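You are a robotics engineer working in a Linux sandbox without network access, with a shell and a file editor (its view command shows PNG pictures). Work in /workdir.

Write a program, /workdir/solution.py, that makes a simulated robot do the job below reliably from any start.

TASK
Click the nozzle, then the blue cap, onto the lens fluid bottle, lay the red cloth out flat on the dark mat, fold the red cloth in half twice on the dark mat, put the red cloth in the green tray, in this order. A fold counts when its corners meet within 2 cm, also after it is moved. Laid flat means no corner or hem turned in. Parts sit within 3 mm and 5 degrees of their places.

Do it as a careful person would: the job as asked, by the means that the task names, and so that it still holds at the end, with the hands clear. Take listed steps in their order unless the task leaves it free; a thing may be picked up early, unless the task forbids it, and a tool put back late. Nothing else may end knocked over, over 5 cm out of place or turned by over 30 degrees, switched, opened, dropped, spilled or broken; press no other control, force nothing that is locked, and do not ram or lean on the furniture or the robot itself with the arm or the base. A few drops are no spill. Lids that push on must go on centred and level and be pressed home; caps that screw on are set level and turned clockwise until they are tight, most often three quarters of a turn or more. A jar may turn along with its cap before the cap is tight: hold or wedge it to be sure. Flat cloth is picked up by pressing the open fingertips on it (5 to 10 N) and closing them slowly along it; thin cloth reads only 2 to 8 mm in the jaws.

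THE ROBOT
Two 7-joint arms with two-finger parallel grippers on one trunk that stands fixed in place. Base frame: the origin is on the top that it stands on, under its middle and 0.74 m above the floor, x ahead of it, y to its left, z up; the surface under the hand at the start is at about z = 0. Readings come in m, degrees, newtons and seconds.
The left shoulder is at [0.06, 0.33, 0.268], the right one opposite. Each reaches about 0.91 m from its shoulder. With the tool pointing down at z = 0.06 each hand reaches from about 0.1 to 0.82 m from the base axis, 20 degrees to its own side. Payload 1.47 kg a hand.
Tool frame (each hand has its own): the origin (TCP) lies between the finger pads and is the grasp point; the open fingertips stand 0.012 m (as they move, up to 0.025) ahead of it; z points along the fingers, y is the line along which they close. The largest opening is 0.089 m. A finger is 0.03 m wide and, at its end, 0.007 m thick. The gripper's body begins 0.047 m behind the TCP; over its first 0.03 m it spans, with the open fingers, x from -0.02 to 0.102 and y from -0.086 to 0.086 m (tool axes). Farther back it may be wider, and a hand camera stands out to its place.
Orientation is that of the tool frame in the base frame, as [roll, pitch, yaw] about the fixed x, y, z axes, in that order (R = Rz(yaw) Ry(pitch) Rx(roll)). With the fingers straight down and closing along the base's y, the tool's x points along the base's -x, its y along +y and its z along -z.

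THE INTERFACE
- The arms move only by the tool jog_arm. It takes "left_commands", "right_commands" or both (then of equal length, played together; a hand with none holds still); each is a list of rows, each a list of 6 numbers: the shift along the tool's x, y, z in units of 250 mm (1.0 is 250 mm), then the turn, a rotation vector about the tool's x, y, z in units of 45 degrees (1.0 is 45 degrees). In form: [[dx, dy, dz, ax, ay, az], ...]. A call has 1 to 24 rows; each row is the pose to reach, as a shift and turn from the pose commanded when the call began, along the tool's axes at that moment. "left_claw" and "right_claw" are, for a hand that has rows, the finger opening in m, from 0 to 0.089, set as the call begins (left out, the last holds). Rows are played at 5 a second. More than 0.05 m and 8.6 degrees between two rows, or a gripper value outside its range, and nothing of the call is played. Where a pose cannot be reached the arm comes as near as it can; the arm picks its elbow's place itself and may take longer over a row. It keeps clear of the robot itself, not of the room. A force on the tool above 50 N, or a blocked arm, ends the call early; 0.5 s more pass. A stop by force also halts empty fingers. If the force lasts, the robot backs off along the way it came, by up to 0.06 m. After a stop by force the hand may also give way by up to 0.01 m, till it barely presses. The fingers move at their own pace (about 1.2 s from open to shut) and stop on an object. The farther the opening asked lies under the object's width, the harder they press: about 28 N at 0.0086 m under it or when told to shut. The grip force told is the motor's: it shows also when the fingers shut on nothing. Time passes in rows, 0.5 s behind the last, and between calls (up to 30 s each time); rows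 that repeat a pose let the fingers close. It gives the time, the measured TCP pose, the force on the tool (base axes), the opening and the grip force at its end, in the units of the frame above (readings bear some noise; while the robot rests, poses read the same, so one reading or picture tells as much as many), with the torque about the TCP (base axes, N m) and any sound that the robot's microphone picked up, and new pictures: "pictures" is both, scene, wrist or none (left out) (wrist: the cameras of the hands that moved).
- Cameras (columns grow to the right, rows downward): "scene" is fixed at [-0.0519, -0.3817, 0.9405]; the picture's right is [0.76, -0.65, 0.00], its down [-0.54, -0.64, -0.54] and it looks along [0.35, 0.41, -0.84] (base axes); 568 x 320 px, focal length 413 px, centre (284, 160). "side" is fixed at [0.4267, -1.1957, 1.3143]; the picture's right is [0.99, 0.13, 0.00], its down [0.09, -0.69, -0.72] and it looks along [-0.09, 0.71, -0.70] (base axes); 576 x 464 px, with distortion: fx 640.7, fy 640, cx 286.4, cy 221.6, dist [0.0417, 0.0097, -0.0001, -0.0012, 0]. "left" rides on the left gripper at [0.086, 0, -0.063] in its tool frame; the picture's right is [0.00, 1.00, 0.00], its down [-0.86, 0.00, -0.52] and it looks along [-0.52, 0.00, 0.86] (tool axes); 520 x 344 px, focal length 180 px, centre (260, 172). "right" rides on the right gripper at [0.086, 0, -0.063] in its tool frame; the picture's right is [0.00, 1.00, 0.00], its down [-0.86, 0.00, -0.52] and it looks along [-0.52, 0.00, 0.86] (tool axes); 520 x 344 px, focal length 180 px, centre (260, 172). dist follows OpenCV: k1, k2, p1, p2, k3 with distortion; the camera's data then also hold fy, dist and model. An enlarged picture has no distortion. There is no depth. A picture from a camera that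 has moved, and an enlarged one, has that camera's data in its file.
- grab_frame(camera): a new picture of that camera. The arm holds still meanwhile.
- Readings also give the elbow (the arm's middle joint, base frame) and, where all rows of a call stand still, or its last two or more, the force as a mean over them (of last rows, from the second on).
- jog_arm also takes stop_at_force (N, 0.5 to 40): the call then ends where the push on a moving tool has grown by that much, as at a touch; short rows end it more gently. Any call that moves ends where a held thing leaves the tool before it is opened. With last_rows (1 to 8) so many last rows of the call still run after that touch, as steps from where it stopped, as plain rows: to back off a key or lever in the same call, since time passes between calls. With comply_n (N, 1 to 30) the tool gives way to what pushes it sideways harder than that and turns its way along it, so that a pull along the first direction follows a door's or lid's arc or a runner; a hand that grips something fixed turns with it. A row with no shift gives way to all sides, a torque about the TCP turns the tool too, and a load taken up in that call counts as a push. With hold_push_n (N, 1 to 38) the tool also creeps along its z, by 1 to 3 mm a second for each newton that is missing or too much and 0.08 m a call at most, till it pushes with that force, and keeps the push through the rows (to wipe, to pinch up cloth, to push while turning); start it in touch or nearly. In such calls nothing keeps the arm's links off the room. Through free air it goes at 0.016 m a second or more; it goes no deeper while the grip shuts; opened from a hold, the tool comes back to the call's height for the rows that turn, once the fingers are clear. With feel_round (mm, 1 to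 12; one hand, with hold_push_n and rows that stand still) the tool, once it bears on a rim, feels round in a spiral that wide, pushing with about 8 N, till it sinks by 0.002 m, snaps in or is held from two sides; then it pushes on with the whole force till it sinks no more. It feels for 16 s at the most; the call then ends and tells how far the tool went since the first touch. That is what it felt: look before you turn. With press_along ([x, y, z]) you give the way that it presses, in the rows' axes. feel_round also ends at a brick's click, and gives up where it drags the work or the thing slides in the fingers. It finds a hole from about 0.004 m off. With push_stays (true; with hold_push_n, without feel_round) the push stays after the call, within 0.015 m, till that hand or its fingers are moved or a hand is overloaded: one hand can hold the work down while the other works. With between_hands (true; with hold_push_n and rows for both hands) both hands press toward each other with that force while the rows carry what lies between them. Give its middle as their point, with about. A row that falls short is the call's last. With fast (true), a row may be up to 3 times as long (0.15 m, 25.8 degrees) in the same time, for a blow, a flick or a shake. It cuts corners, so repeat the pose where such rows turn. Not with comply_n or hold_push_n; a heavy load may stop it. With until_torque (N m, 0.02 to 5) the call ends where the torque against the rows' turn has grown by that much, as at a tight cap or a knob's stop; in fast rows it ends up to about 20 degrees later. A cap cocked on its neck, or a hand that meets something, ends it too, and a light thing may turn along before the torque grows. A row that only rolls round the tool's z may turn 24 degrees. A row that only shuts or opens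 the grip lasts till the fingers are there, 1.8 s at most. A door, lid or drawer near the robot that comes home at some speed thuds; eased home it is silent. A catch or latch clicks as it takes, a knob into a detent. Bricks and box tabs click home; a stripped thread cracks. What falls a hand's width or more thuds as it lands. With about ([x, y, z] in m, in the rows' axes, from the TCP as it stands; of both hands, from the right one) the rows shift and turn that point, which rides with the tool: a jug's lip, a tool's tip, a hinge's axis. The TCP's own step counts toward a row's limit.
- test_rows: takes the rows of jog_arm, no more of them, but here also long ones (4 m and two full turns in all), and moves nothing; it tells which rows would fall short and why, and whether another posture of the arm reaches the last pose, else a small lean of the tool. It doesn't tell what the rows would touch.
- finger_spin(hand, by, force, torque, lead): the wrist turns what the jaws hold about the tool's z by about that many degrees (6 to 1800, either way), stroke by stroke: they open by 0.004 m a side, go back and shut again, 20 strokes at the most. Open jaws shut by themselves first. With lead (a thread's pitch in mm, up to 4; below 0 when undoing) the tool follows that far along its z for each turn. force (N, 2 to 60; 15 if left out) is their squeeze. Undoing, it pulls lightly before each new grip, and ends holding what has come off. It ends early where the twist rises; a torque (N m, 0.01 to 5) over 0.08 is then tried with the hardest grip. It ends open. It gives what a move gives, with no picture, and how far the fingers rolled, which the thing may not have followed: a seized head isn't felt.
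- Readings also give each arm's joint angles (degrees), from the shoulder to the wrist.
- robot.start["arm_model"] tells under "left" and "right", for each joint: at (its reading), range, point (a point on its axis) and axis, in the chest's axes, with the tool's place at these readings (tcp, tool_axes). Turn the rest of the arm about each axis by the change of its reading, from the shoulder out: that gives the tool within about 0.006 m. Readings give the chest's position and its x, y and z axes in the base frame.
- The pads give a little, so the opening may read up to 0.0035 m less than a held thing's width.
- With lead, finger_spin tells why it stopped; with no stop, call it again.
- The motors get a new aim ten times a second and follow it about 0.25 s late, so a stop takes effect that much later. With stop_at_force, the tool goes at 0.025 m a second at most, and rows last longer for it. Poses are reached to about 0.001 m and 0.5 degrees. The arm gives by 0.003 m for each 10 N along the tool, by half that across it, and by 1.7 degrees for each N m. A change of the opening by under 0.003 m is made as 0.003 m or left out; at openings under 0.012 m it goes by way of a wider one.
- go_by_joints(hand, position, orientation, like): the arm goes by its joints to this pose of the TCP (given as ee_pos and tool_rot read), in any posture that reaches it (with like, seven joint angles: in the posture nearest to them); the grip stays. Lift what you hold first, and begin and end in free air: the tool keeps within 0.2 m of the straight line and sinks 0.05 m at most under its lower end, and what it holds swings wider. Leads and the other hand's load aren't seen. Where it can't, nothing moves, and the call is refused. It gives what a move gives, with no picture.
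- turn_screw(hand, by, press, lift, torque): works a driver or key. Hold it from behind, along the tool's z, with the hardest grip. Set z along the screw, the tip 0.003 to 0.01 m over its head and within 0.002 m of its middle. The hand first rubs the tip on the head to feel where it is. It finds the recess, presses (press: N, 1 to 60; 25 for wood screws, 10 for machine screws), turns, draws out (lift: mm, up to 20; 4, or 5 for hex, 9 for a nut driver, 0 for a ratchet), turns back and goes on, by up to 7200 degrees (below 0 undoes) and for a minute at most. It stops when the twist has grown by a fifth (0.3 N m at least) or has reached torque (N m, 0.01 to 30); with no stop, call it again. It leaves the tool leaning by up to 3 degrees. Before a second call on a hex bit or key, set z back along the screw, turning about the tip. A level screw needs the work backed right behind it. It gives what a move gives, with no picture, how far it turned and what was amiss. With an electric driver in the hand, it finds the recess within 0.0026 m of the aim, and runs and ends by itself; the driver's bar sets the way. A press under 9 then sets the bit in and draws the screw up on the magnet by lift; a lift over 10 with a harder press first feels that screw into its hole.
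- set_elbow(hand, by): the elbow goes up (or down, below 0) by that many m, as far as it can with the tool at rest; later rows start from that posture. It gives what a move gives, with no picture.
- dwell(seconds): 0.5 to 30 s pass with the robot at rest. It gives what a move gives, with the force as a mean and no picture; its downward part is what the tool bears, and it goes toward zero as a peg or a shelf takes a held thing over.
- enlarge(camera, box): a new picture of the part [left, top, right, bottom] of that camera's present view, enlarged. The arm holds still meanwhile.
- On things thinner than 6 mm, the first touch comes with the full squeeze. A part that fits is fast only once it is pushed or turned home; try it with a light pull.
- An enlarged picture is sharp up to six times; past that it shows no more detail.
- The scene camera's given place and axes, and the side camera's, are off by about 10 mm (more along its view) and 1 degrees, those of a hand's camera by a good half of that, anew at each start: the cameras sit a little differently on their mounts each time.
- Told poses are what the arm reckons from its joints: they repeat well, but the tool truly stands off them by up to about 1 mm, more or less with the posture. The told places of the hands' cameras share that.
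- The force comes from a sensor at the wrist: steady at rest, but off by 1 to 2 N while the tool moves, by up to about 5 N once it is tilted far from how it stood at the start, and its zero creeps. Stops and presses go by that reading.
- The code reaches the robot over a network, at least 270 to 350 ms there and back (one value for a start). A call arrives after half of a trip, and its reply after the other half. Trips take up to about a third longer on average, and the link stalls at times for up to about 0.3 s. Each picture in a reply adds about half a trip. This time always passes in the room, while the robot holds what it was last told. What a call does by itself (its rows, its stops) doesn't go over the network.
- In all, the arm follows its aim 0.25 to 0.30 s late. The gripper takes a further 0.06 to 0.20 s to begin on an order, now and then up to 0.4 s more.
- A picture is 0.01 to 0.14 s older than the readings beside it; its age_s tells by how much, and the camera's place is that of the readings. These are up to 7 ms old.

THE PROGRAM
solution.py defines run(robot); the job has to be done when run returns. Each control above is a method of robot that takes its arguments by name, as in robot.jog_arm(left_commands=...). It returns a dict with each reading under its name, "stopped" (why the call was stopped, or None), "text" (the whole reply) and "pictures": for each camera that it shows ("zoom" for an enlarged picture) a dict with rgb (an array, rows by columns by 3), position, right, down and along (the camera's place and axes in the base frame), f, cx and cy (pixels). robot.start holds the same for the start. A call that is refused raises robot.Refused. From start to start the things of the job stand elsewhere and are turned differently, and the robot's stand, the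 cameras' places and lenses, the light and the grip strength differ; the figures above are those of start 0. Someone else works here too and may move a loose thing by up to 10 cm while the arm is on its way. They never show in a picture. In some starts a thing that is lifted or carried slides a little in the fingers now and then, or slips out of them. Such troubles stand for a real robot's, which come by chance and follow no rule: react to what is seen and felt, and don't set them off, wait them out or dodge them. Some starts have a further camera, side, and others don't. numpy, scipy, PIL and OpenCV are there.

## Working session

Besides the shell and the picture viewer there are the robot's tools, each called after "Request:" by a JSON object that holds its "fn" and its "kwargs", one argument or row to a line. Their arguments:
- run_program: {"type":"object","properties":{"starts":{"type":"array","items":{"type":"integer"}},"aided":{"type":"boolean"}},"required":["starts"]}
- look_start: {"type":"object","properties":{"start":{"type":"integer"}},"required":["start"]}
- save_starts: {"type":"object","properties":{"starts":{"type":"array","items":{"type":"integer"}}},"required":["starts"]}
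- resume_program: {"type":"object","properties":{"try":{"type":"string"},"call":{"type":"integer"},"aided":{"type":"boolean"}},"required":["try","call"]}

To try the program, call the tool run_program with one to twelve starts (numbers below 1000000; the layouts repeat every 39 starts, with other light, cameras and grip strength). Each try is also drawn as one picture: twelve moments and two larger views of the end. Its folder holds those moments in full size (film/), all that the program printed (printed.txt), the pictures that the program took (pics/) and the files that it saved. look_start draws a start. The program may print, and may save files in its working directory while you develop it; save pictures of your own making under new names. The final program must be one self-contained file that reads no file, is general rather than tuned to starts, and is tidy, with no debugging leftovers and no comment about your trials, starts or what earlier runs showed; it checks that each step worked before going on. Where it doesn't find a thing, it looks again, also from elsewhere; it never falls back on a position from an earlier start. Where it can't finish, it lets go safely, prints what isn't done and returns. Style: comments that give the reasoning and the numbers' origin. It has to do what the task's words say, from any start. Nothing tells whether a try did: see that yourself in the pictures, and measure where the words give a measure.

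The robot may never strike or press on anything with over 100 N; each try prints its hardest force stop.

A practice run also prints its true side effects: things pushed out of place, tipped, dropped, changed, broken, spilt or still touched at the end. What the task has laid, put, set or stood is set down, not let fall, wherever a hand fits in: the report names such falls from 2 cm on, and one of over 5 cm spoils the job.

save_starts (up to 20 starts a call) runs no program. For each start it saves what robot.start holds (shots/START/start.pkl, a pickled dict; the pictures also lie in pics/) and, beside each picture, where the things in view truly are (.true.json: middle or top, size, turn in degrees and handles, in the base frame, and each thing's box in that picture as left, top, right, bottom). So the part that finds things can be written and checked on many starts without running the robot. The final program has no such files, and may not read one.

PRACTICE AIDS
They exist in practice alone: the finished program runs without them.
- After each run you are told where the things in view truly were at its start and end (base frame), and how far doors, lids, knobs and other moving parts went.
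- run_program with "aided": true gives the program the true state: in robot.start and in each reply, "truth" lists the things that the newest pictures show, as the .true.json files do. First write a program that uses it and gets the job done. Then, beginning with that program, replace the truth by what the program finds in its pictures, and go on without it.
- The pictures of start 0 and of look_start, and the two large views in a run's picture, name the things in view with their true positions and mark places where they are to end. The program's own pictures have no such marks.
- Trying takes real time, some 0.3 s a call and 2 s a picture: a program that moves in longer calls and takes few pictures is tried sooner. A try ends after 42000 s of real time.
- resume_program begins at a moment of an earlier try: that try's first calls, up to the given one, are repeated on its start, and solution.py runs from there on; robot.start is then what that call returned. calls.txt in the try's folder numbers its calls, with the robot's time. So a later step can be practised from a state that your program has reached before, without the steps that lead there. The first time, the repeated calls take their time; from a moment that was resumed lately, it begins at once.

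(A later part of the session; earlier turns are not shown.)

```bash
cd /workdir && cat dev/cloth.py dev/fold.py
```

```text
# The cloth bends in lengths of about 15 mm. Fingers set this far apart raise a sharp ridge even when
# they stand 7 mm off; from 50 mm a piece may wedge flat across the jaws, and at 34 mm none rises.
RIDGE = 0.043


def midpoint(poses):
    return (poses["left"].xy + poses["right"].xy) / 2


def bearing(poses):
    """Azimuth of the line from the right hand to the left."""
    return azimuth(poses["left"].xy - poses["right"].xy)


def width(poses):
    return dist(poses["left"].xy, poses["right"].xy)


def carried(poses, middle, z, turn=0.0, wider=0.0):
    """Two hands moved as one body: turned about their middle, which goes to a new place."""
    spin = np.array([heading(turn), left_of(heading(turn))]).T
    offsets = {hand: spin @ (pose.xy - midpoint(poses)) for hand, pose in poses.items()}
    return {hand: Pose(middle + offsets[hand] + unit(offsets[hand]) * wider / 2, z, pose.yaw + turn, spin @ pose.lean)
            for hand, pose in poses.items()}


def tipped(pose, lean, height):
    """The hand leant further about its fingertips, which go to this height."""
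    leant = pose.but(lean=pose.lean + lean)
    p = np.array([*(pose.p + FINGERTIP * pose.R[:, 2])[:2], height]) - FINGERTIP * leant.R[:, 2]
    return leant.but(xy=p, z=p[2])


def upright(poses):
    return {hand: pose.but(lean=(0, 0)) for hand, pose in poses.items()}


def eased(poses):
    """The poses, leant as far as the arms need to reach them and to keep clear of each other."""
    poses = {hand: within_reach(hand, pose) for hand, pose in poses.items()}
    if len(poses) < 2:
        return poses
    # It is the wrist of the arm that is stretched out the more that can keep back.
    hand = "right" if arm_radius("right", poses["right"].xy) > arm_radius("left", poses["left"].xy) - 0.15 else "left"
    pose, other = poses[hand], body(OTHER[hand], poses[OTHER[hand]])
    way = heading(arm_azimuth(hand, pose.xy) + (25 if hand == "right" else -10))
    for lean in range(0, 25, 3):
        leant = tipped(pose, way * lean, pose.z + FINGERTIP * pose.R[2, 2])
        if gap(other, body(hand, leant)) > (0.008 if hand == "right" else 0.025):
            break
    return {**poses, hand: leant}


def above(poses):
    """Where hands come to their grips and leave them: high over them, and close hands 6 cm farther apart."""
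    if len(poses) == 2:
        return eased(carried(poses, midpoint(poses), CLEAR, wider=np.clip(0.27 - width(poses), 0, 0.06)))
    return {hand: within_reach(hand, pose.but(z=CLEAR)) for hand, pose in poses.items()}


def by_hand(steps):
    """A list of steps, each with a pose for every hand at work, as a list of poses for each hand."""
    steps = [eased(step) for step in steps]
    return {hand: [step[hand] for step in steps] for hand in steps[0]}


def strain(poses):
    """A small cost for leaning and for wrists far from the middle of their range, in m of room."""
    return sum(np.linalg.norm(pose.lean) / 5000 + abs(pose.yaw - arm_azimuth(hand, pose.xy)) / 100000
               for hand, pose in poses.items())


class ClothWork:
    """What all work on the cloth needs: seeing it, pinching it and letting it go."""

    def __init__(self, bench):
        self.bench, self.room = bench, bench.room
        self.trail = []

    def view(self, tag=""):
        """The cloth's shape, from above and enlarged."""
        bench, mat = self.bench, self.room.mat
        around = self.room.things["cloth"]
        for turn in (20, -25, 70, 0):
            hand = "right" if around[1] < mat.middle[1] - 0.24 else "left"
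            yaw = arm_azimuth(hand, around) + (turn if hand == "left" else -turn)
            picture = bench.look(hand, around, 0.42, yaw)
            shape = find_cloth(picture, mat, around, 0.4, 0.002)
            if shape is None:
                around = mat.middle if hand == "right" else mat.middle - (0.1, 0.45)
                continue
            around = self.room.things["cloth"] = shape.middle
            if shape.whole:
                break
        if shape is None:
            raise Failed("the red cloth is nowhere in sight")
        picture = bench.close_up(hand, picture, at_height(shape.line, 0.002))
        shape = find_cloth(picture, mat, shape.middle, 0.26) or shape
        label(self, shape, picture, hand, tag)  #DEV
        return shape

    def hover(self, poses):
        """Bring the hands over their grips, first the one with the freer way; a hand with none waits aside."""
        bench, over = self.bench, above(poses)

        def room(hand):
            return gap(body(hand, over[hand]), body(OTHER[hand], bench.aim[OTHER[hand]]))

        for hand in HANDS:
            if hand not in poses or (len(poses) == 2 and max(map(room, HANDS)) < 0.08):
                bench.park(hand)
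        if not all(bench.go(hand, over[hand]) for hand in sorted(over, key=room, reverse=True)):
            raise Setback("a hand could not get over the cloth")

    def set_on(self, poses, opening, thickness=0.012):
        """Set the fingertips, opened so far, on the cloth."""
        low = {hand: pose.but(z=0.05) for hand, pose in poses.items()}
        self.bench.move(low, claw=opening, rest=1)
        if self.shortfall(low) > 0.008:
            self.withdraw(poses)
            raise Setback("a hand could not get down to the cloth")
        for hand, pose in poses.items():
            self.bench.touch(hand, pose, thickness)
        self.trail = [{hand: self.bench.aim[hand].but(z=0.05) for hand in HANDS}]

    def shortfall(self, poses):
        return max(dist(self.bench.aim[hand].p, pose.p) for hand, pose in poses.items())

    def carry(self, steps, **options):
        """Take the held cloth through these steps. If the arms can't, it goes back the way it came and is let go."""
        self.bench.move(by_hand(steps), **options)
        off = [self.shortfall(eased(step)) for step in steps]
        if off[-1] < 0.012:
            self.trail += steps
            return
        back = [{hand: step[hand] for hand in steps[0]} for step in self.trail + steps[:int(np.argmin(off))]][::-1]
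        self.bench.move(by_hand(back), speed=0.12)
        self.unpinch(list(steps[0]))
        raise Setback("the arms could not go all the way with the cloth")

    def nip(self, poses, opening, push, rows):
        """Set the open fingertips on the cloth, press for so many rows, and shut them; returns the hands that hold it."""
        self.set_on(poses, opening)
        if rows:
            self.bench.stay(poses, rows, hold_push_n=push)
        self.bench.stay(poses, 2, hold_push_n=push, claw=0.0055)
        return self.shut(poses)

    def pinch(self, poses):
        """Pinch up the top layer of cloth under each hand; returns the hands that hold it.

        Shut before the push has built up, the fingers take only the top layer. A hand that gets
        nothing tries once more: wider, firmer and a little farther in.
        """
        held = self.nip(poses, 0.045, 6, 0)
        empty = {hand: pose.but(xy=pose.xy + 0.007 * unit(self.room.things["cloth"] - pose.xy))
                 for hand, pose in poses.items() if hand not in held}
        if empty:
            self.nip(empty, 0.06, 9, 2)
        return self.holding(poses)

    def draw_in(self, poses, push, steps=3, start=RIDGE, stop=0.0055):
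        """Close the fingers in steps along the cloth, under a push that has built up before."""
        for opening in np.linspace(start, stop, steps + 1)[1:]:
            self.bench.move({hand: pose.but(z=self.bench.aim[hand].z) for hand, pose in poses.items()},
                            rest=1, hold_push_n=push, claw=opening)

    def shut(self, hands):
        self.bench.stay(hands, claw=0.0)
        self.bench.shift(hands, up=0.02, speed=0.1, rest=1)
        LOG("PINCH", [(h, self.bench.opening(h), self.bench.reading[h + "_grasp_force"]) for h in hands])  #DEV
        return self.holding(hands)

    def holding(self, hands):
        # One layer of cloth reads about 1 mm in the jaws.
        return [hand for hand in hands if self.bench.opening(hand) > 0.0006]

    def unpinch(self, hands, way=(0.0, 0.0), over=0.004, opening=0.055, drag=0.0):
        """Open under a light push, the rear finger standing still: that draws the ridge out flat again.

        Then both fingers may drag the cloth on, which takes out the slack behind them.
        """
        bench, goals = self.bench, {}
        bench.move({hand: bench.aim[hand].but(z=FINGERTIP + over) for hand in hands}, speed=0.1)
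        bench.stay(hands, 2, hold_push_n=5)
        for hand in hands:
            pose = bench.aim[hand]
            jaws = heading(pose.yaw + 90)
            goals[hand] = pose.but(xy=pose.xy + jaws * 0.45 * opening * np.clip(1.6 * jaws @ way, -1, 1))
        bench.move(goals, speed=0.03, rest=2, claw=opening, hold_push_n=5)
        if drag:
            bench.shift(hands, np.multiply(way, drag), speed=0.04, rest=1, hold_push_n=4)
        self.withdraw(hands)

    def withdraw(self, hands):
        self.bench.shift(hands, up=0.04, speed=0.1)
        self.bench.move(above({hand: self.bench.aim[hand] for hand in hands}), claw=OPEN)

    def grip_room(self, poses):
        """The least room that the hands have at these grips and on their way down to them."""
        room = self.room.margin(poses)
        return min(room, self.room.margin(above(poses)) + 0.005) if room > -0.01 else room

    def path_room(self, steps):
        """The least room that the hands, and the cloth that hangs between them, have along a path."""
        room = []
        for step in steps:
            line = np.linspace(step["left"].xy, step["right"].xy, 12)
            near = np.linalg.norm(line - self.room.things["bottle"], axis=1).min()
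            room += [self.room.margin(eased(step)), near - 0.05 if step["left"].z < 0.35 else 1]
        return min(room)


class Folder(ClothWork):
    """Folds the flat cloth twice and takes it to the tray.

    Each fold pinches the middle line at both ends and lifts it: the halves then hang face to face,
    corner on corner, and are drawn down onto the mat together.
    """

    def fold_path(self, poses, ridge, end, thickness, tilt):
        """Two-hand poses that lift a pinched ridge, turn it to an azimuth and lay it down at `end`.

        Where the layers bend out of the jaws, the upper ones take the shorter way and so stick out
        behind. The fingers are therefore tipped back at the end, which lessens that bend.
        """
        way, turn, middle = heading(ridge - 90), wrap(ridge - bearing(poses)), midpoint(poses)
        hang = [carried(poses, middle + (end - way * 0.235 - middle) * t, 0.20, turn * t) for t in np.linspace(0, 1, 4)]
        # The fingertips' distance before the ridge's last place, their height and their share of the tilt.
        lay = ((0.235, 0.165, 0), (0.225, 0.135, 0), (0.16, 0.115, 0), (0.065, thickness + 0.03, 1), (0.022, thickness + 0.003, 1))
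        lay = [{hand: tipped(pose, -way * tilt * share, height) for hand, pose in carried(poses, end - way * before, 0, turn).items()}
               for before, height, share in lay]
        # Going on a little with the jaws ajar, the rear finger brushes the ridge down.
        return hang, lay, {hand: pose.but(xy=pose.xy + way * 0.033, z=pose.z + 0.004) for hand, pose in lay[-1].items()}

    def lay_fold(self, poses, ridge, end, thickness, tilt):
        bench, way = self.bench, heading(ridge - 90)
        hang, lay, brush = self.fold_path(poses, ridge, end, thickness, tilt)
        self.carry(hang + lay[:1], speed=0.1, turn=25, rest=3)
        offsets(self, "hung", way)  #DEV
        self.carry(lay[1:], speed=0.12, turn=30, rest=1)
        offsets(self, "laid", way)  #DEV
        bench.stay(HANDS, 2, claw=0.022)
        bench.move(by_hand([brush, carried(brush, midpoint(brush), 0.09)]), speed=0.08)
        bench.move(above(carried(hang[-1], midpoint(brush) - way * 0.04, CLEAR)))
        offsets(self, "released", way)  #DEV
        self.room.things["cloth"] = end - way * SIDE / 4
        return way

    def strip_places(self):
        """Ridge azimuths and places for the first fold that keep the strip on the mat and free, best first."""
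        mat, places = self.room.mat, []
        # The strip is left aslant, so that for the second fold the hands stand side by side.
        for ridge in (105, 115, 125, 133):
            for middle in mat.middle + np.mgrid[-0.04:0.09:0.02, -0.09:0.08:0.02].reshape(2, -1).T:
                strip = Rectangle(middle, ridge, (SIDE, SIDE / 2))
                rim = np.linspace(strip.corners(), np.roll(strip.corners(), 1, axis=0), 6)
                if mat.outside(rim).max() < -0.015 and self.room.tray.outside(rim).min() > 0.025 \
                        and strip.outside(self.room.things["bottle"]) > 0.06:
                    places.append((dist(middle, (0.41, 0.14)) + abs(ridge - 125) / 300, ridge, middle))
        return [(ridge, middle + heading(ridge - 90) * SIDE / 4) for _, ridge, middle in sorted(places, key=lambda p: p[0])]

    def plan_strip(self, shape, tilt):
        """Grips, ridge azimuth and place for the first fold, or None."""
        grips = []
        for side in range(4):
            start, end = shape.lane(side, 0.5)
            across = unit(end - start)
            first, last = shape.span(start, end)
            ends = [start + across * run for run in (last - 0.015, first + 0.015)]
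            for flips in ((0, 180), (180, 180), (0, 0), (180, 0)):
                poses = {hand: astride(hand, xy, azimuth(across) + flip) for hand, xy, flip in zip(HANDS, ends, flips)}
                if abs(wrap(azimuth(across) - 115)) < 70 and self.grip_room(poses) > 0.002:
                    grips.append(poses)
        for ridge, end in self.strip_places():
            for poses in sorted(grips, key=lambda poses: abs(wrap(bearing(poses) - ridge))):
                hang, lay, brush = self.fold_path(poses, ridge, end, 0.006, tilt)
                if all(self.path_room([step]) > 0.001 for step in (brush, lay[0], lay[2], hang[0])):
                    return poses, ridge, end
        return None

    def fold_once(self, shape):
        """Fold the flat cloth to a strip; returns the direction of its closed edge, or None."""
        for tilt in (35, 20, 0):
            plan = self.plan_strip(shape, tilt)
            if plan is not None:
                break
        else:
            return None
        poses, ridge, end = plan
        LOG("FOLD1", ridge, end, round(bearing(poses)), "tilt", tilt); sort_corners(self, shape, poses)  #DEV
        mark(self, [p.xy for p in poses.values()], "fold1")  #DEV
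        self.hover(poses)
        self.set_on(poses, RIDGE)
        self.raise_ridge(poses, 7, 3)
        self.shut(HANDS)
        if not self.ridges(0.0008, 0.0008):
            return None
        self.carry([carried(poses, midpoint(poses), 0.10)], speed=0.1, rest=1)
        offsets(self, "tent", heading(bearing(poses) - 90))  #DEV
        return self.lay_fold(carried(poses, midpoint(poses), 0.10, wider=0.003), ridge, end, 0.006, tilt)

    def raise_ridge(self, poses, push, steps):
        """Hands that stand on the cloth press and close on it. One that gets nothing tries again, more firmly."""
        bench = self.bench
        for more in (0, 5, 10):
            if more:
                bench.shift(poses, up=0.015)
                self.set_on(poses, RIDGE + 0.002)
            bench.stay(poses, 3, hold_push_n=push + more)
            self.draw_in(poses, push + more, steps)
            bench.stay(poses, claw=0.0)
            LOG("RAISE", more, [(h, bench.opening(h)) for h in poses])  #DEV
            poses = {hand: pose for hand, pose in poses.items() if hand not in self.holding(poses)}
            if not poses:
                break

    def ridges(self, left, right):
        """Whether the left and the right jaws read at least so much, and neither is wedged; if not, they let go."""
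        if all(low <= self.bench.opening(hand) < 0.006 for hand, low in zip(HANDS, (left, right))):
            return True
        self.unpinch(HANDS, over=0.006, opening=0.045)
        return False

    def plan_packet(self, poses, tilt):
        """Ridge azimuth and place for the second fold, so that the packet faces a free way to the tray."""
        mat, tray, options = self.room.mat, self.room.tray, []
        for ridge in range(-10, 50, 5):
            way = heading(ridge - 90)
            for middle in mat.middle + np.mgrid[-0.10:0.14:0.03, -0.15:0.12:0.03].reshape(2, -1).T:
                packet = Rectangle(middle, ridge, (SIDE / 2, SIDE / 2))
                end, course = middle + way * SIDE / 4, azimuth(tray.middle - middle)
                route = np.linspace(middle - way * 0.12, tray.middle, 12)
                if mat.outside(packet.corners()).max() > -0.015 or tray.outside(end) < 0.09 or mat.outside(route[0]) > 0:
                    continue
                near = np.linalg.norm(route - self.room.things["bottle"], axis=1).min()
                cost = abs(wrap(course - azimuth(way))) + 0.5 * abs(wrap(course - tray.yaw, 90)) \
                    + 40 * dist(middle, tray.middle) + 2000 * max(0, 0.14 - near) + 1.3 * max(0, 25 - ridge)
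                options.append((cost, ridge, end))
        for cost, ridge, end in sorted(options, key=lambda option: option[0]):
            hang, lay, brush = self.fold_path(poses, ridge, end, 0.012, tilt)
            if all(self.path_room([step]) > 0.002 for step in [brush] + lay[::-1] + hang):
                LOG("PACKET cost %.0f" % cost, ridge, end, "turn %.0f" % wrap(azimuth(tray.middle - end) - ridge + 90), "tilt", tilt)  #DEV
                return ridge, end, 0.012, tilt
        return None

    def strip_grips(self, shape, closed, share=0.5):
        """(room, grips) across the strip's middle: the left hand at its closed edge, the right at its open one."""
        start, end = shape.lane(self.closed_side(shape, closed), share)
        across = unit(end - start)
        first, last = shape.span(start, end)
        options = []
        for lean, flip in np.ndindex(6, 2):
            # The hands stand only 0.11 m apart, so they lean away from each other.
            poses = {"left": astride("left", start + across * (last - 0.015), azimuth(across), -across * (4 + 4 * lean)),
                     "right": astride("right", start + across * (first + 0.016), azimuth(across) + 180 * flip, across * (1 + lean))}
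            room = self.grip_room(poses)
            options.append((min(room, 0.008) - lean / 1000 + flip / 2000, room, poses))
        return max(options, key=lambda option: option[0])[1:]

    def fold_again(self, shape, closed):
        """Fold the strip to a packet; returns the direction of the new closed edge, or None."""
        room, poses = self.strip_grips(shape, closed)
        plan = next(filter(None, (self.plan_packet(poses, tilt) for tilt in (40, 25, 15, 0))), None)
        LOG("FOLD2", "room %.3f" % room, "lean", [p.lean.round() for p in poses.values()], "ridge %.0f" % bearing(poses)); sort_corners(self, shape, poses)  #DEV
        if room < -0.003 or plan is None:
            return None
        mark(self, [p.xy for p in poses.values()], "fold2")  #DEV
        self.pinch_strip(poses)
        # Two nested ridges read about 3.3 mm and one alone 2 mm; at the closed edge the layers can't part.
        if not self.ridges(0.0008, 0.0026):
            return None
        self.carry([carried(poses, midpoint(poses), 0.085)], speed=0.08, rest=1)
        offsets(self, "tent", heading(bearing(poses) - 90)); peek(self, "tent")  #DEV
        return self.lay_fold(poses, *plan)

    def pinch_strip(self, poses):
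        """Pinch both layers of the strip."""
        bench, across = self.bench, heading(bearing(poses))
        order, end = V.pick("order", ("seq", "sim")), V.pick("end", ("off", "off", "light"))
        self.hover(poses)
        self.set_on(poses, RIDGE)
        free = {hand: bench.aim[hand].z for hand in HANDS}
        bench.stay(HANDS, 3, hold_push_n=8)
        for hands in (["left"], ["right"]) if order == "seq" else (HANDS,):
            own = {hand: poses[hand] for hand in hands}
            self.draw_in(own, 8, 2, RIDGE, 0.016)
            if "right" in hands:
                offsets(self, "drawn", -left_of(across)); peek(self, "drawn")  #DEV
            if end == "off":
                bench.move({hand: pose.but(z=free[hand] + 0.003) for hand, pose in own.items()}, rest=1)
                if "right" in hands:
                    peek(self, "eased")  #DEV
                bench.stay(own, claw=0.0)
            else:
                bench.stay(own, 4, hold_push_n=2)
                if "right" in hands:
                    peek(self, "eased")  #DEV
                bench.stay(own, 2, hold_push_n=2, claw=0.0)
            if "right" not in hands:
                bench.shift(["left"], up=0.02, speed=0.05, stop_at_force=2.5)
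                bench.shift(["left"], across * 0.015, speed=0.01, stop_at_force=2)
        bench.move({hand: pose.but(z=0.04) for hand, pose in poses.items()}, speed=0.06, rest=1)
        peek(self, "shut"); LOG("PINCH", [(h, bench.opening(h), bench.reading[h + "_grasp_force"]) for h in HANDS]); LOG("TRIAL", order, end, [bench.opening(h) for h in HANDS])  #DEV

    @staticmethod
    def closed_side(shape, front):
        return max(range(4), key=lambda side: unit(np.diff(shape.lane(side, 0.5), axis=0)[0]) @ front)

    def tray_path(self, grip, front, length, tilt):
        """Poses that draw a packet, held at its front and so long behind the grip, low over the tray's rim."""
        tray, way = self.room.tray, unit(self.room.tray.middle - grip.xy)
        turn, path = wrap(azimuth(way) - azimuth(front)), []
        for xy in np.linspace(grip.xy, tray.middle + way * (length / 2 - 0.03), 16)[1:]:
            # Lower than 0.08 m the packet snags on the rim and takes the light tray along.
            run, coming = dist(xy, grip.xy), (xy - tray.middle) @ way < 0
            z = min(0.05 + run * 0.6, np.interp(tray.outside(xy), (-0.1, -0.04), (0.05, 0.10)) if coming else 0.05)
            pose = Pose(xy, z, grip.yaw + turn * (1 - np.exp(-run / 0.1)))
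            path.append(self.room.off_wall("right", tipped(pose, -way * tilt * min(run / 0.15, 1), z - FINGERTIP)))
        return path[:-1] + [path[-1].but(z=path[-1].z - 0.005)], way

    def to_tray(self, shape, front):
        """Take the packet by the middle of its closed edge and draw it into the tray; returns that way, or None."""
        bench, hand = self.bench, "right"
        back, edge = shape.lane(self.closed_side(shape, front), 0.5)
        front = unit(edge - back)
        first, last = shape.span(back, edge)
        opening, options = 0.03, []
        for turn, tilt in itertools.product((90, -90), (35, 20, 0)):
            # One finger stands off the cloth and scoops the edge up against the other, which stays where it is.
            pose = astride(hand, back + front * (last - 0.018 + opening / 2), azimuth(front) + turn, -front * 10)
            shut = pose.but(xy=pose.xy - front * (opening - 0.0055) / 2)
            path, way = self.tray_path(shut, front, (shut.xy - back) @ front - first, tilt)
            room = min(self.room.margin({hand: step}) for step in [pose] + path)
            options.append((min(room, 0.003) + room / 100 + tilt / 20000, room, pose, shut, path, way, tilt))
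        _, room, pose, shut, path, way, tilt = max(options, key=lambda option: option[0])
        mark(self, [pose.xy], "carry"); LOG("CARRY room %.3f" % room, "tilt", tilt, "lean", path[-1].lean)  #DEV
        if room < -0.005:
            return None
        offsets(self, "c0", front)  #DEV
        self.hover({hand: pose})
        self.set_on({hand: pose}, opening, 0.018)
        bench.stay([hand], 2, hold_push_n=4)
        for share in (0.5, 1.0):
            bench.move({hand: pose.toward(shut, share).but(z=bench.aim[hand].z)},
                       rest=1, hold_push_n=4, claw=opening - share * (opening - 0.0055))
        if not self.shut([hand]):
            self.unpinch([hand])
            return None
        offsets(self, "c1", front)  #DEV
        self.carry([{hand: step} for step in path], speed=0.06, rest=1)
        offsets(self, "c2", way)  #DEV
        bench.stay([hand], 2, claw=0.022)
        clear = path[-1].but(xy=path[-1].xy + way * 0.02, z=path[-1].z + 0.002)
        bench.move({hand: [self.room.off_wall(hand, step) for step in (clear, clear.but(z=CLEAR, lean=(0, 0)))]}, speed=0.1)
        offsets(self, "c3", way)  #DEV
        self.room.things["cloth"] = path[-1].xy - way * 0.06
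        return way
```

```bash
cd /workdir && cat dev/motion.py dev/space.py dev/devtools.py dev/aid.py dev/aid2.py dev/aid3.py
```

```text
import collections
import itertools
import re

import cv2
import numpy as np
from scipy import ndimage, optimize
from scipy.spatial.transform import Rotation

HANDS = ("left", "right")
OTHER = {"left": "right", "right": "left"}
SHOULDER = {"left": np.array([0.06, 0.33, 0.268]), "right": np.array([0.06, -0.33, 0.268])}
ROW_TIME = 0.2      # rows are played at 5 a second
MAX_ROWS = 24       # rows in one call
OPEN = 0.089        # largest opening of the jaws


class Failed(Exception):
    """A step did not work; the message says which."""


class Setback(Exception):
    """A move on the cloth went amiss; the hands are free again, and it can be tried anew."""


def unit(v):
    v = np.asarray(v, float)
    return v / max(np.linalg.norm(v), 1e-12)


def dist(a, b):
    return float(np.linalg.norm(np.subtract(a, b)))


def azimuth(v):
    return float(np.degrees(np.arctan2(v[1], v[0])))


def heading(degrees):
    return np.array([np.cos(np.radians(degrees)), np.sin(np.radians(degrees))])


def left_of(v):
    return np.array([-v[1], v[0]])


def wrap(degrees, period=360.0):
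    return (degrees + period / 2) % period - period / 2


class Pose:
    """A pose of the tool: the TCP, the azimuth of the camera's side (yaw), and a lean.

    The yaw is not wrapped, so it also says which way round the wrist has to turn. The lean is a
    level vector, in degrees, toward which the fingers point away from straight down.
    """

    def __init__(self, xy, z, yaw, lean=(0.0, 0.0)):
        self.p = np.array([xy[0], xy[1], z], float)
        self.yaw = float(yaw)
        self.lean = np.array(lean, float)

    @property
    def xy(self):
        return self.p[:2]

    @property
    def z(self):
        return self.p[2]

    @property
    def R(self):
        tip = Rotation.from_rotvec([self.lean[1], -self.lean[0], 0.0], degrees=True)
        return (tip * Rotation.from_euler("xyz", [180, 0, self.yaw], degrees=True)).as_matrix()

    @staticmethod
    def from_matrix(p, R, yaw_near):
        lean = unit(R[:2, 2]) * np.degrees(np.arccos(np.clip(-R[2, 2], -1, 1)))
        upright = Rotation.from_rotvec([-lean[1], lean[0], 0.0], degrees=True).as_matrix() @ R
        return Pose(p, p[2], yaw_near + wrap(azimuth(upright[:, 0]) - yaw_near), lean)

    def but(self, xy=None, z=None, yaw=None, lean=None):
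        return Pose(self.xy if xy is None else xy, self.z if z is None else z,
                    self.yaw if yaw is None else yaw, self.lean if lean is None else lean)

    def toward(self, other, t):
        p = self.p + (other.p - self.p) * t
        return Pose(p, p[2], self.yaw + (other.yaw - self.yaw) * t,
                    self.lean + (other.lean - self.lean) * t)


def arm_azimuth(hand, xy):
    return azimuth(np.asarray(xy)[:2] - SHOULDER[hand][:2])


def arm_radius(hand, xy):
    return dist(np.asarray(xy)[:2], SHOULDER[hand][:2])


def wrist_yaw(hand, xy, yaw, period=360.0):
    """The equal of this yaw that leaves the last joint nearest the middle of its range."""
    middle = arm_azimuth(hand, xy)
    return middle + wrap(yaw - middle, period)


def stretch(hand, pose):
    """Distance from shoulder to wrist centre (arm model: 0.247 m up the tool, 0.076 m inward)."""
    along = pose.R[:, 2]
    flange = pose.p - 0.247 * along - SHOULDER[hand]
    return float(np.linalg.norm(flange - 0.076 * unit(flange - along * (flange @ along))))


def within_reach(hand, pose):
    """The pose, leant outward or inward as far as the arm needs.

    By the arm model the wrist can be 0.135 to 0.649 m from the shoulder; these limits leave some bend.
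    """
    outward = heading(arm_azimuth(hand, pose.xy)) * (1 if stretch(hand, pose) > 0.4 else -1)
    for lean in range(0, 70, 2):
        leant = pose.but(lean=pose.lean + outward * lean)
        if 0.155 < stretch(hand, leant) < 0.62:
            break
    return leant


class Arms:
    """The robot's two arms, moved in base coordinates."""

    def __init__(self, robot):
        self.robot = robot
        self.reading = robot.start
        self.aim = {hand: self.measured(hand) for hand in HANDS}
        self.pushed = set()
        self.snaps = 0

    def note(self, reply):
        if "left_ee_pos" in reply:
            self.reading = reply
            self.snaps += reply["text"].count("snap")
        return reply

    def measured(self, hand):
        p = np.array(self.reading[hand + "_ee_pos"], float)
        R = Rotation.from_euler("xyz", self.reading[hand + "_tool_rot"], degrees=True).as_matrix()
        # The last joint tells which turn the wrist is on; the two arms are mirror images.
        joint = self.reading[hand + "_joint angles"][6]
        return Pose.from_matrix(p, R, arm_azimuth(hand, p) + (joint if hand == "left" else -joint))

    def opening(self, hand):
        return self.reading[hand + "_grip_width"]

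    def force(self, hand):
        return np.array(self.reading[hand + "_contact_force"], float)

    def rows(self, hand, poses):
        p, R = self.aim[hand].p, self.aim[hand].R
        return [[*map(float, R.T @ (pose.p - p) / 0.25),
                 *map(float, Rotation.from_matrix(R.T @ pose.R).as_rotvec(degrees=True) / 45)]
                for pose in poses]

    def play(self, paths, claw=None, **options):
        """Play equally long lists of poses, one a row. True if they were all reached."""
        first = 0
        while first < len(next(iter(paths.values()))):
            call = dict(options)
            for hand, path in paths.items():
                call[hand + "_commands"] = self.rows(hand, path[first:first + MAX_ROWS])
                if claw is not None and first == 0:
                    call[hand + "_claw"] = float(claw)
            reply = self.note(self.robot.jog_arm(**call))
            cut = bool(reply["stopped"]) or "out of reach" in reply["text"]
            for hand, path in paths.items():
                # A held push leaves the commanded pose deeper than the tool, by an untold amount;
                # the two agree again once the tool has been moved into free air.
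                last = path[first:first + MAX_ROWS][-1]
                if "hold_push_n" in options:
                    self.pushed.add(hand)
                    last = self.measured(hand)
                elif hand in self.pushed and last.z > self.aim[hand].z + 0.01:
                    self.pushed.remove(hand)
                    last = self.measured(hand)
                self.aim[hand] = self.measured(hand) if cut else last
            # The robot also tells of a lost thing when fingers merely come off one; the grips are checked afterwards.
            lost = re.search(r"row (\d+) [^:]*: the held thing left", reply["text"])
            if lost:
                rest = {hand: path[first + int(lost[1]) - 1:] for hand, path in paths.items()}
                lead = self.paths({hand: path[0] for hand, path in rest.items()}, 0.15, 30)
                return self.play({hand: lead[hand] + rest[hand][1:] for hand in paths}, **options)
            if cut:
                return False
            first += MAX_ROWS
        return True

    def paths(self, goals, speed, turn):
        """Rows that go through poses (a pose or a list for each hand) in straight lines, the hands in step."""
        paths = {hand: [self.aim[hand]] for hand in goals}
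        for leg in zip(*(goal if isinstance(goal, list) else [goal] for goal in goals.values())):
            starts = [path[-1] for path in paths.values()]
            seconds = max(max(dist(a.p, b.p) / speed, (abs(a.yaw - b.yaw) + dist(a.lean, b.lean)) / turn)
                          for a, b in zip(starts, leg))
            count = max(1, int(np.ceil(seconds / ROW_TIME)))
            for path, a, b in zip(paths.values(), starts, leg):
                path += [a.toward(b, step / count) for step in range(1, count + 1)]
        return {hand: path[1:] for hand, path in paths.items()}

    def move(self, goals, speed=0.22, turn=40.0, rest=0, **options):
        """Go through poses at so many m and degrees a second, and rest for so many rows."""
        return self.play({hand: path + path[-1:] * rest for hand, path in self.paths(goals, speed, turn).items()}, **options)

    def can_go(self, goals):
        """Whether the robot, by its own reckoning, could go through these poses from here."""
        reply = self.robot.test_rows(**{hand + "_commands": self.rows(hand, path) for hand, path in goals.items()})
        LOG("TEST", reply["text"][:230])  #DEV
        return "would fall short" not in reply["text"]

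    def swing(self, hand, pose):
        """Go through free air by the joints, to the posture with the elbow straight up.

        Left to themselves over many moves, the elbows wander outward until they meet a wall.
        """
        side = 1 if hand == "right" else -1
        bearing, radius = arm_azimuth(hand, pose.xy), arm_radius(hand, pose.xy)
        # Shoulder, elbow and wrist pitch need only be rough; these hold for a hand held high.
        like = [side * bearing, 170 * (radius - 0.47), 0, 195 - 190 * radius, 0, 75, side * (bearing - pose.yaw)]
        turn = Rotation.from_matrix(pose.R).as_euler("xyz", degrees=True)
        reply = self.note(self.robot.go_by_joints(hand=hand, position=pose.p.tolist(), orientation=turn.tolist(),
                                                  like=[float(angle) for angle in like]))
        self.aim[hand] = self.measured(hand)
        self.pushed.discard(hand)
        return not reply["stopped"]

    def stay(self, hands, rows=1, **options):
        return self.play({hand: [self.aim[hand]] * rows for hand in hands}, **options)


def body(hand, pose):
    """Balls (x, y, z, radius) that cover the arm at this pose, with its elbow up.

    The hand's sizes are those told for the gripper and its camera; upper arm (0.298 m) and forearm
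    (0.351 m) come from the arm model.
    """
    R, shoulder = pose.R, SHOULDER[hand]
    own = np.array([[0, 0, 0.005, 0.025], [0, 0.055, -0.055, 0.032], [0, -0.055, -0.055, 0.032],
                    [0.075, 0.025, -0.075, 0.035], [0.075, -0.025, -0.075, 0.035],
                    [0, 0, -0.09, 0.05], [0, 0, -0.14, 0.05], [0, 0, -0.19, 0.05], [0, 0, -0.25, 0.055]])
    flange = pose.p - 0.247 * R[:, 2] - shoulder
    wrist = flange - 0.076 * unit(flange - R[:, 2] * (flange @ R[:, 2]))
    span = np.linalg.norm(wrist)
    along = (0.298 ** 2 - 0.351 ** 2 + span ** 2) / (2 * span)
    up = unit(np.array([0, 0, span ** 2]) - wrist * wrist[2])
    elbow = wrist / span * along + up * np.sqrt(max(0.298 ** 2 - along ** 2, 0))
    links = np.vstack([np.linspace(wrist, elbow, 7), np.linspace(elbow, 0 * elbow, 6)[1:]]) + shoulder
    # The links are 0.12 m thick, and the robot keeps 0.04 m more away from its shoulders.
    radii = np.r_[np.full(6, 0.06), np.linspace(0.06, 0.10, 6)]
    return np.vstack([np.c_[pose.p + own[:, :3] @ R.T, own[:, 3]], np.c_[links, radii]])


def gap(balls, others):
    between = np.linalg.norm(balls[:, None, :3] - others[None, :, :3], axis=2)
    return float((between - balls[:, None, 3] - others[None, :, 3]).min())


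def post(xy, height, radius):
    return np.array([[xy[0], xy[1], z, radius] for z in np.arange(0, height + 0.001, radius)])


class Room:
    """What is known of the table: the mat, the tray and the places of the small things."""

    def __init__(self):
        self.mat = self.tray = None
        self.things = {}

    def rim(self):
        """Balls that cover the tray's rim."""
        corners = self.tray.corners()
        points = np.linspace(corners, np.roll(corners, 1, axis=0), 12).reshape(-1, 2)
        return np.c_[points, np.full((len(points), 2), TRAY_HEIGHT / 2)]

    def before_wall(self, balls):
        """A wall stands 10 cm behind the mat, and further right a window sill juts out to 6 cm."""
        free = np.where(balls[:, 1] - balls[:, 3] < self.mat.middle[1] - 0.1, 0.055, 0.085)
        return float((self.mat.middle[0] + self.mat.size[0] / 2 + free - balls[:, 0] - balls[:, 3]).min())

    def off_wall(self, hand, pose):
        """The pose, leant back about the fingertips as far as the arm's reach and the wall ask for."""
        for lean in range(0, 36, 3):
            leant = within_reach(hand, pose.but(lean=pose.lean + (lean, 0)))
            leant = leant.but(xy=pose.xy - FINGERTIP * (leant.R - pose.R)[:2, 2])
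            if self.before_wall(body(hand, leant)) > 0.003:
                break
        return leant

    def arm_room(self, hand, pose):
        """How far, in m, an arm at this pose is from the ends of its joints, the wall and the robot's posts."""
        own = body(hand, pose)
        return min(0.645 - stretch(hand, pose), stretch(hand, pose) - 0.138,
                   (168 - abs(pose.yaw - arm_azimuth(hand, pose.xy))) / 1000, self.before_wall(own),
                   gap(own[:9], np.vstack([post((0, 0), 0.3, 0.035), post(SHOULDER[hand], 0.27, 0.065)])))

    def margin(self, poses):
        """The least room, in m, that hands at work on the cloth have at these poses; below 0 they can't be there."""
        balls = {hand: body(hand, pose) for hand, pose in poses.items()}
        room = [gap(*balls.values())] if len(balls) == 2 else []
        for hand, pose in poses.items():
            room += [self.arm_room(hand, pose), arm_radius(hand, pose.xy) - 0.15,
                     gap(balls[hand], post(self.things["bottle"], 0.08, 0.026)) - 0.01]
            if pose.z < 0.055:
                room += [abs(self.tray.outside(pose.xy)) - 0.025, gap(balls[hand][1:9], self.rim())]
        return min(room)

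# ---------------------------------------------------------------- dev only
import time, json, pickle, traceback
np.set_printoptions(precision=4, suppress=True, linewidth=200)
_LOG=open('log.txt','w'); _T0=time.time()
def LOG(*a): print(*a,file=_LOG,flush=True)
def extra(r):
    return ' / '.join(l for l in r['text'].split('\n') if not l.startswith(('time','left_','right_','chest')) and 'joints allow' not in l)
class Spy:
    """wraps robot: logs each call, keeps truth"""
    def __init__(s,robot):
        s._r=robot; s.start=robot.start; s.Refused=robot.Refused; s.truth={}; s.n=0; s._t(robot.start)
    def _t(s,r):
        for t in r.get('truth') or []: s.truth[t['name']]=t
    def __getattr__(s,name):
        f=getattr(s._r,name)
        def g(**kw):
            r=f(**kw); s._t(r); s.n+=1
            if name in ('jog_arm','go_by_joints','dwell','set_elbow'):
                hs=[h for h in HANDS if h+'_commands' in kw or kw.get('hand')==h] or HANDS
                o={k:v for k,v in kw.items() if not k.endswith('commands') and k not in ('like','orientation','position')}
                LOG(f"  #{s.n} {name} t{r['time']} real{time.time()-_T0:.0f}",o,*[f"| {h[0]} n{len(kw.get(h+'_commands',[]))} {r[h+'_ee_pos']} F{r[h+'_contact_force']} w{r[h+'_grip_width']} g{r[h+'_grasp_force']} J{[round(j) for j in r[h+'_joint angles']]}" for h in hs],extra(r)[:260])
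            return r
        return g
def truecloth(a,tag=''):
    a.note(a.robot.grab_frame(camera='scene')) if 'red cloth' not in a.robot.truth or tag!='nopic' else None
    t=a.robot.truth['red cloth']; LOG(tag,'CLOTH',t['own_corners'],'open',t['lies_open'],'top',t['top_z']); return np.array(t['own_corners'])
def project(pic,P):
    d=np.asarray(P,float)-pic['position']; z=d@pic['along']
    return np.stack([pic['cx']+pic['f']*(d@pic['right'])/z, pic['cy']+pic['f']*(d@pic['down'])/z],-1)
def snap(a,cam,P=None,zoom=1,name=None):
    pic=a.note(a.robot.grab_frame(camera=cam))['pictures'][cam]
    if P is not None:
        u,v=project(pic,P); H,W=pic['rgb'].shape[:2]; w,h=W/zoom,H/zoom
        l=np.clip(u-w/2,0,W-w); t=np.clip(v-h/2,0,H-h)
        pic=a.robot.enlarge(camera=cam,box=[int(l),int(t),int(l+w),int(t+h)])['pictures']['zoom']
    if name: cv2.imwrite(f'v_{name}.png',pic['rgb'][:,:,::-1])
    return pic
def variant(robot):
    return int(abs(robot.start['right_ee_pos'][0]*1e4+robot.start['left_ee_pos'][1]*1e4))

class Var:
    def __init__(s): s.rng=np.random.default_rng(0); s.now={}
    def pick(s,name,opts):
        v=opts[int(s.rng.integers(len(opts)))]; s.now[name]=v; LOG('PICK',name,v); return v
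V=Var(); DATA=[]; COUNT=[0]
def spread_of(C): return max(dist(a,b) for a in C for b in C)
def truth(w,tag,shot=False):
    b=w.bench; pic=b.note(b.robot.grab_frame(camera='scene'))['pictures']['scene']; t=b.robot.truth['red cloth']; C=np.array(t['own_corners'])
    if shot:
        u,v=project(pic,(C.mean(0)+b.aim['right'].p)/2); l=np.clip(u-130,0,568-260); tp=np.clip(v-73,0,320-146)
        z=b.robot.enlarge(camera='scene',box=[int(l),int(tp),int(l+260),int(tp+146)])['pictures']['zoom']; cv2.imwrite(f's_{COUNT[0]:02d}_{tag}.jpg',z['rgb'][:,:,::-1])
    LOG('TRUTH',tag,C.tolist(),'open',t['lies_open'],'top',t['top_z'],'d',[round(dist(C[i],C[j])*1000) for i,j in ((0,1),(1,2),(2,3),(3,0),(0,2),(1,3))]); return C
def keep(w,hand,tag):
    b=w.bench; pic=b.picture(hand); DATA.append(dict(tag=tag,n=COUNT[0],pic=pic.data,mount=b.mounts[hand],truth=b.robot.truth['red cloth'],hand=hand,aim={h:(p.p,p.yaw,p.lean) for h,p in b.aim.items()}))
def label(w,sh,pic,hand,tag):
    b=w.bench; t=b.robot.truth['red cloth']; C=np.array(t['own_corners']); COUNT[0]+=1
    for tip in sh.tips:
        d=np.linalg.norm(C[:,:2]-tip.xy,axis=1); tip.k=int(np.argmin(d)) if d.min()<0.011 else None; tip.high=tip.k is not None and C[tip.k,2]>0.004
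    LOG('LOOK',COUNT[0],tag,'call',b.robot.n,'t',b.reading['time'],'area %.3f'%(sh.area/SIDE**2),'open',t['lies_open'],'top',t['top_z'],'sides',(sh.sides*1000).round(),'miss',(sh.missing*1000).round(),'d',[round(dist(C[i],C[j])*1000) for i,j in ((0,1),(1,2),(2,3),(3,0),(0,2),(1,3))],[(tp.k,round(tp.angle)) for tp in sh.tips],'box',(Rectangle.around(sh.line).size*1000).round(),'tray',b.robot.truth['green tray']['centre'][:2])
    DATA.append(dict(tag=tag,n=COUNT[0],pic=pic.data,mount=b.mounts[hand],truth=t,mid=sh.middle)); pickle.dump(DATA,open('data.pkl','wb'))
    im=np.ascontiguousarray(np.clip(sh.plan.rgb,0,255).astype(np.uint8)[::-1,:,::-1]); w=V; w.im=im; w.plan=sh.plan; w.name=f'v_{COUNT[0]:02d}{tag}.jpg'; sh.C=C
    for q in C: x,y=sh.plan.cell(q[:2]).astype(int); cv2.circle(im,(x,len(im)-1-y),3,(0,255,255),-1)
    cv2.putText(im,'%.2f'%t['lies_open'],(420,40),0,1.1,(255,255,255),2); cv2.imwrite(w.name,im)
def mark(w,pts,note=''):
    w=V
    for p in pts: x,y=w.plan.cell(p).astype(int); cv2.circle(w.im,(x,len(w.im)-1-y),8,(255,255,0),2)
    cv2.putText(w.im,note,(10,505),0,1.1,(255,255,255),2); cv2.imwrite(w.name,w.im)
def setup(robot,assemble=True):
    b=Bench(Spy(robot)); V.rng=np.random.default_rng(variant(robot)); b.survey(); r=b.room; T=b.robot.truth
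    pickle.dump((b.mounts,r.mat.middle,r.mat.yaw,r.mat.size),open('calib.pkl','wb'))
    if assemble:
        a=Assembler(b)
        for part in (NOZZLE,CAP): a.fit(part); check(a,'DONE')
        LOG('STAGE assembled',b.reading['time'])
    else: r.things['bottle']=np.array(T['lens fluid bottle']['centre'][:2])
    r.things['cloth']=r.mat.middle+(-0.1,-0.45); return b
ORDER=[None]
def true_now(w):
    b=w.bench; b.note(b.robot.grab_frame(camera='scene')); return b.robot.truth['red cloth']
def sort_corners(w,sh,poses):
    u=heading(bearing(poses)); e=-left_of(u); C=sh.C[:,:2]-midpoint(poses)
    if np.ptp(C@u)>0.2: ORDER[0]=sorted(range(4),key=lambda k:(C[k]@u<0,C[k]@e<0)); ORDER[1:]=[1]   # frontL backL frontR backR
    else:
        bottom=(ORDER[0][0],ORDER[0][2]); ORDER[0]=sorted(range(4),key=lambda k:(C[k]@e<0,(k not in bottom)==(C[k]@e>0))); ORDER[1:]=[2]  # outer front, inner front, ...
    LOG('OFF before',ORDER[1],'e',(C[ORDER[0]]@e*1000).round().astype(int).tolist(),'u',(C[ORDER[0]]@u*1000).round().astype(int).tolist())
def offsets(w,tag,way):
    t=true_now(w); C=np.array(t['own_corners'])[ORDER[0]]; b=w.bench; P=C[:,:2]-(b.aim['right'].xy if tag[0]=='c' else np.zeros(2) if tag in ('t0','t1') else midpoint(b.aim))
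    sp=spread_of(C) if ORDER[1]==2 else max(dist(C[0],C[1]),dist(C[2],C[3]))
    LOG('OFF',tag,ORDER[1],'e',(P@way*1000).round().astype(int).tolist(),'u',(P@left_of(way)*1000).round().astype(int).tolist(),'z',(C[:,2]*1000).round().astype(int).tolist(),'top',t['top_z'],'spread',round(sp*1000))

NAMES={'bottle':'lens fluid bottle','nozzle':'white dropper nozzle','blue cap':'blue dropper cap'}
def tr(b,name):
    t=b.robot.truth.get(name); return t and (t['centre'],t['yaw'],t['tilt'])
SEEN=[]; DROPS={}
def saw(w,part,tag,close,sight):
    b=w.bench; t=b.robot.truth.get(NAMES[part.name]); n=len(SEEN); foot,share,axis=sight.foot,sight.share,sight.axis
    c=foot+axis*(0.037 if part.name=='bottle' else part.height/2)
    e=(c-t['centre'])*1000 if t else np.zeros(3); R=b.measured('right').R
    LOG('SAW',n,part.name,tag,'z%.2f'%close.position[2],'share %.2f %.2f'%(share,sight.score),'err',e.round(1),'axis',round(np.degrees(np.arccos(axis[2]))),round(azimuth(axis)),'true',t and t['tilt'])
    SEEN.append(dict(part=part.name,tag=tag,pic=close.data,mount=b.mounts['right'],truth=t,foot=foot,axis=axis,pose=(b.measured('right').p,R)))
    im=np.ascontiguousarray(close.rgb[:,:,::-1])
    for p in part.silhouette(close,foot,axis)[0][::3]: cv2.circle(im,tuple(np.rint(p).astype(int).tolist()),1,(0,0,255),-1)
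    cv2.imwrite(f'a_{n:03d}{tag}{share:.2f}.jpg',im)
def check(w,tag):
    b=w.bench; T=b.robot.truth
    if not T: LOG('CHECK',tag,'snaps',b.snaps); return
    b.note(b.robot.grab_frame(camera='right'))
    B=np.array(T[NAMES['bottle']]['centre'])*(1,1,0)
    LOG('CHECK',tag,'snaps',b.snaps,'B',B[:2],T[NAMES['bottle']]['tilt'],*[(((T[NAMES[n]]['centre']-B)*1000).round().tolist(),T[NAMES[n]]['tilt']) for n in ('nozzle','blue cap') if NAMES[n] in T])
def drop(w,part):
    """test only: let the part fall on the way"""
    if not DROPS.get(part.name): return
    DROPS[part.name]-=1; b=w.bench; rs=np.random.RandomState(variant(b.robot)+DROPS[part.name]+len(part.name)); a=b.aim['right']
    B=b.room.things['bottle']; xy=B+unit(np.array([.27,.03])-B)*.1
    b.move({'right':within_reach('right',a.but(xy=xy,z=.14,lean=heading(a.yaw)*rs.uniform(25,50)))}); b.stay(['right'],claw=.045); LOG('DROPPED')
def peek(w,tag,hand='right'):
    if ORDER[1]!=2: return
    b=w.bench; pic=b.picture(hand); pose=b.measured(hand)
    box=pose.p+np.array(list(itertools.product((0.015,),(-0.055,0.055),(-0.012,0.075))))@pose.R.T
    z=b.close_up(hand,pic,box,0); PEEK[0]+=1; cv2.imwrite(f'p_{PEEK[0]:03d}_{tag}.jpg',z.rgb[:,:,::-1])
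    DATA.append(dict(tag='peek_'+tag,n=PEEK[0],pic=z.data,mount=b.mounts[hand],truth=b.robot.truth['red cloth'],pose=(pose.p,pose.R)))
PEEK=[0]
```

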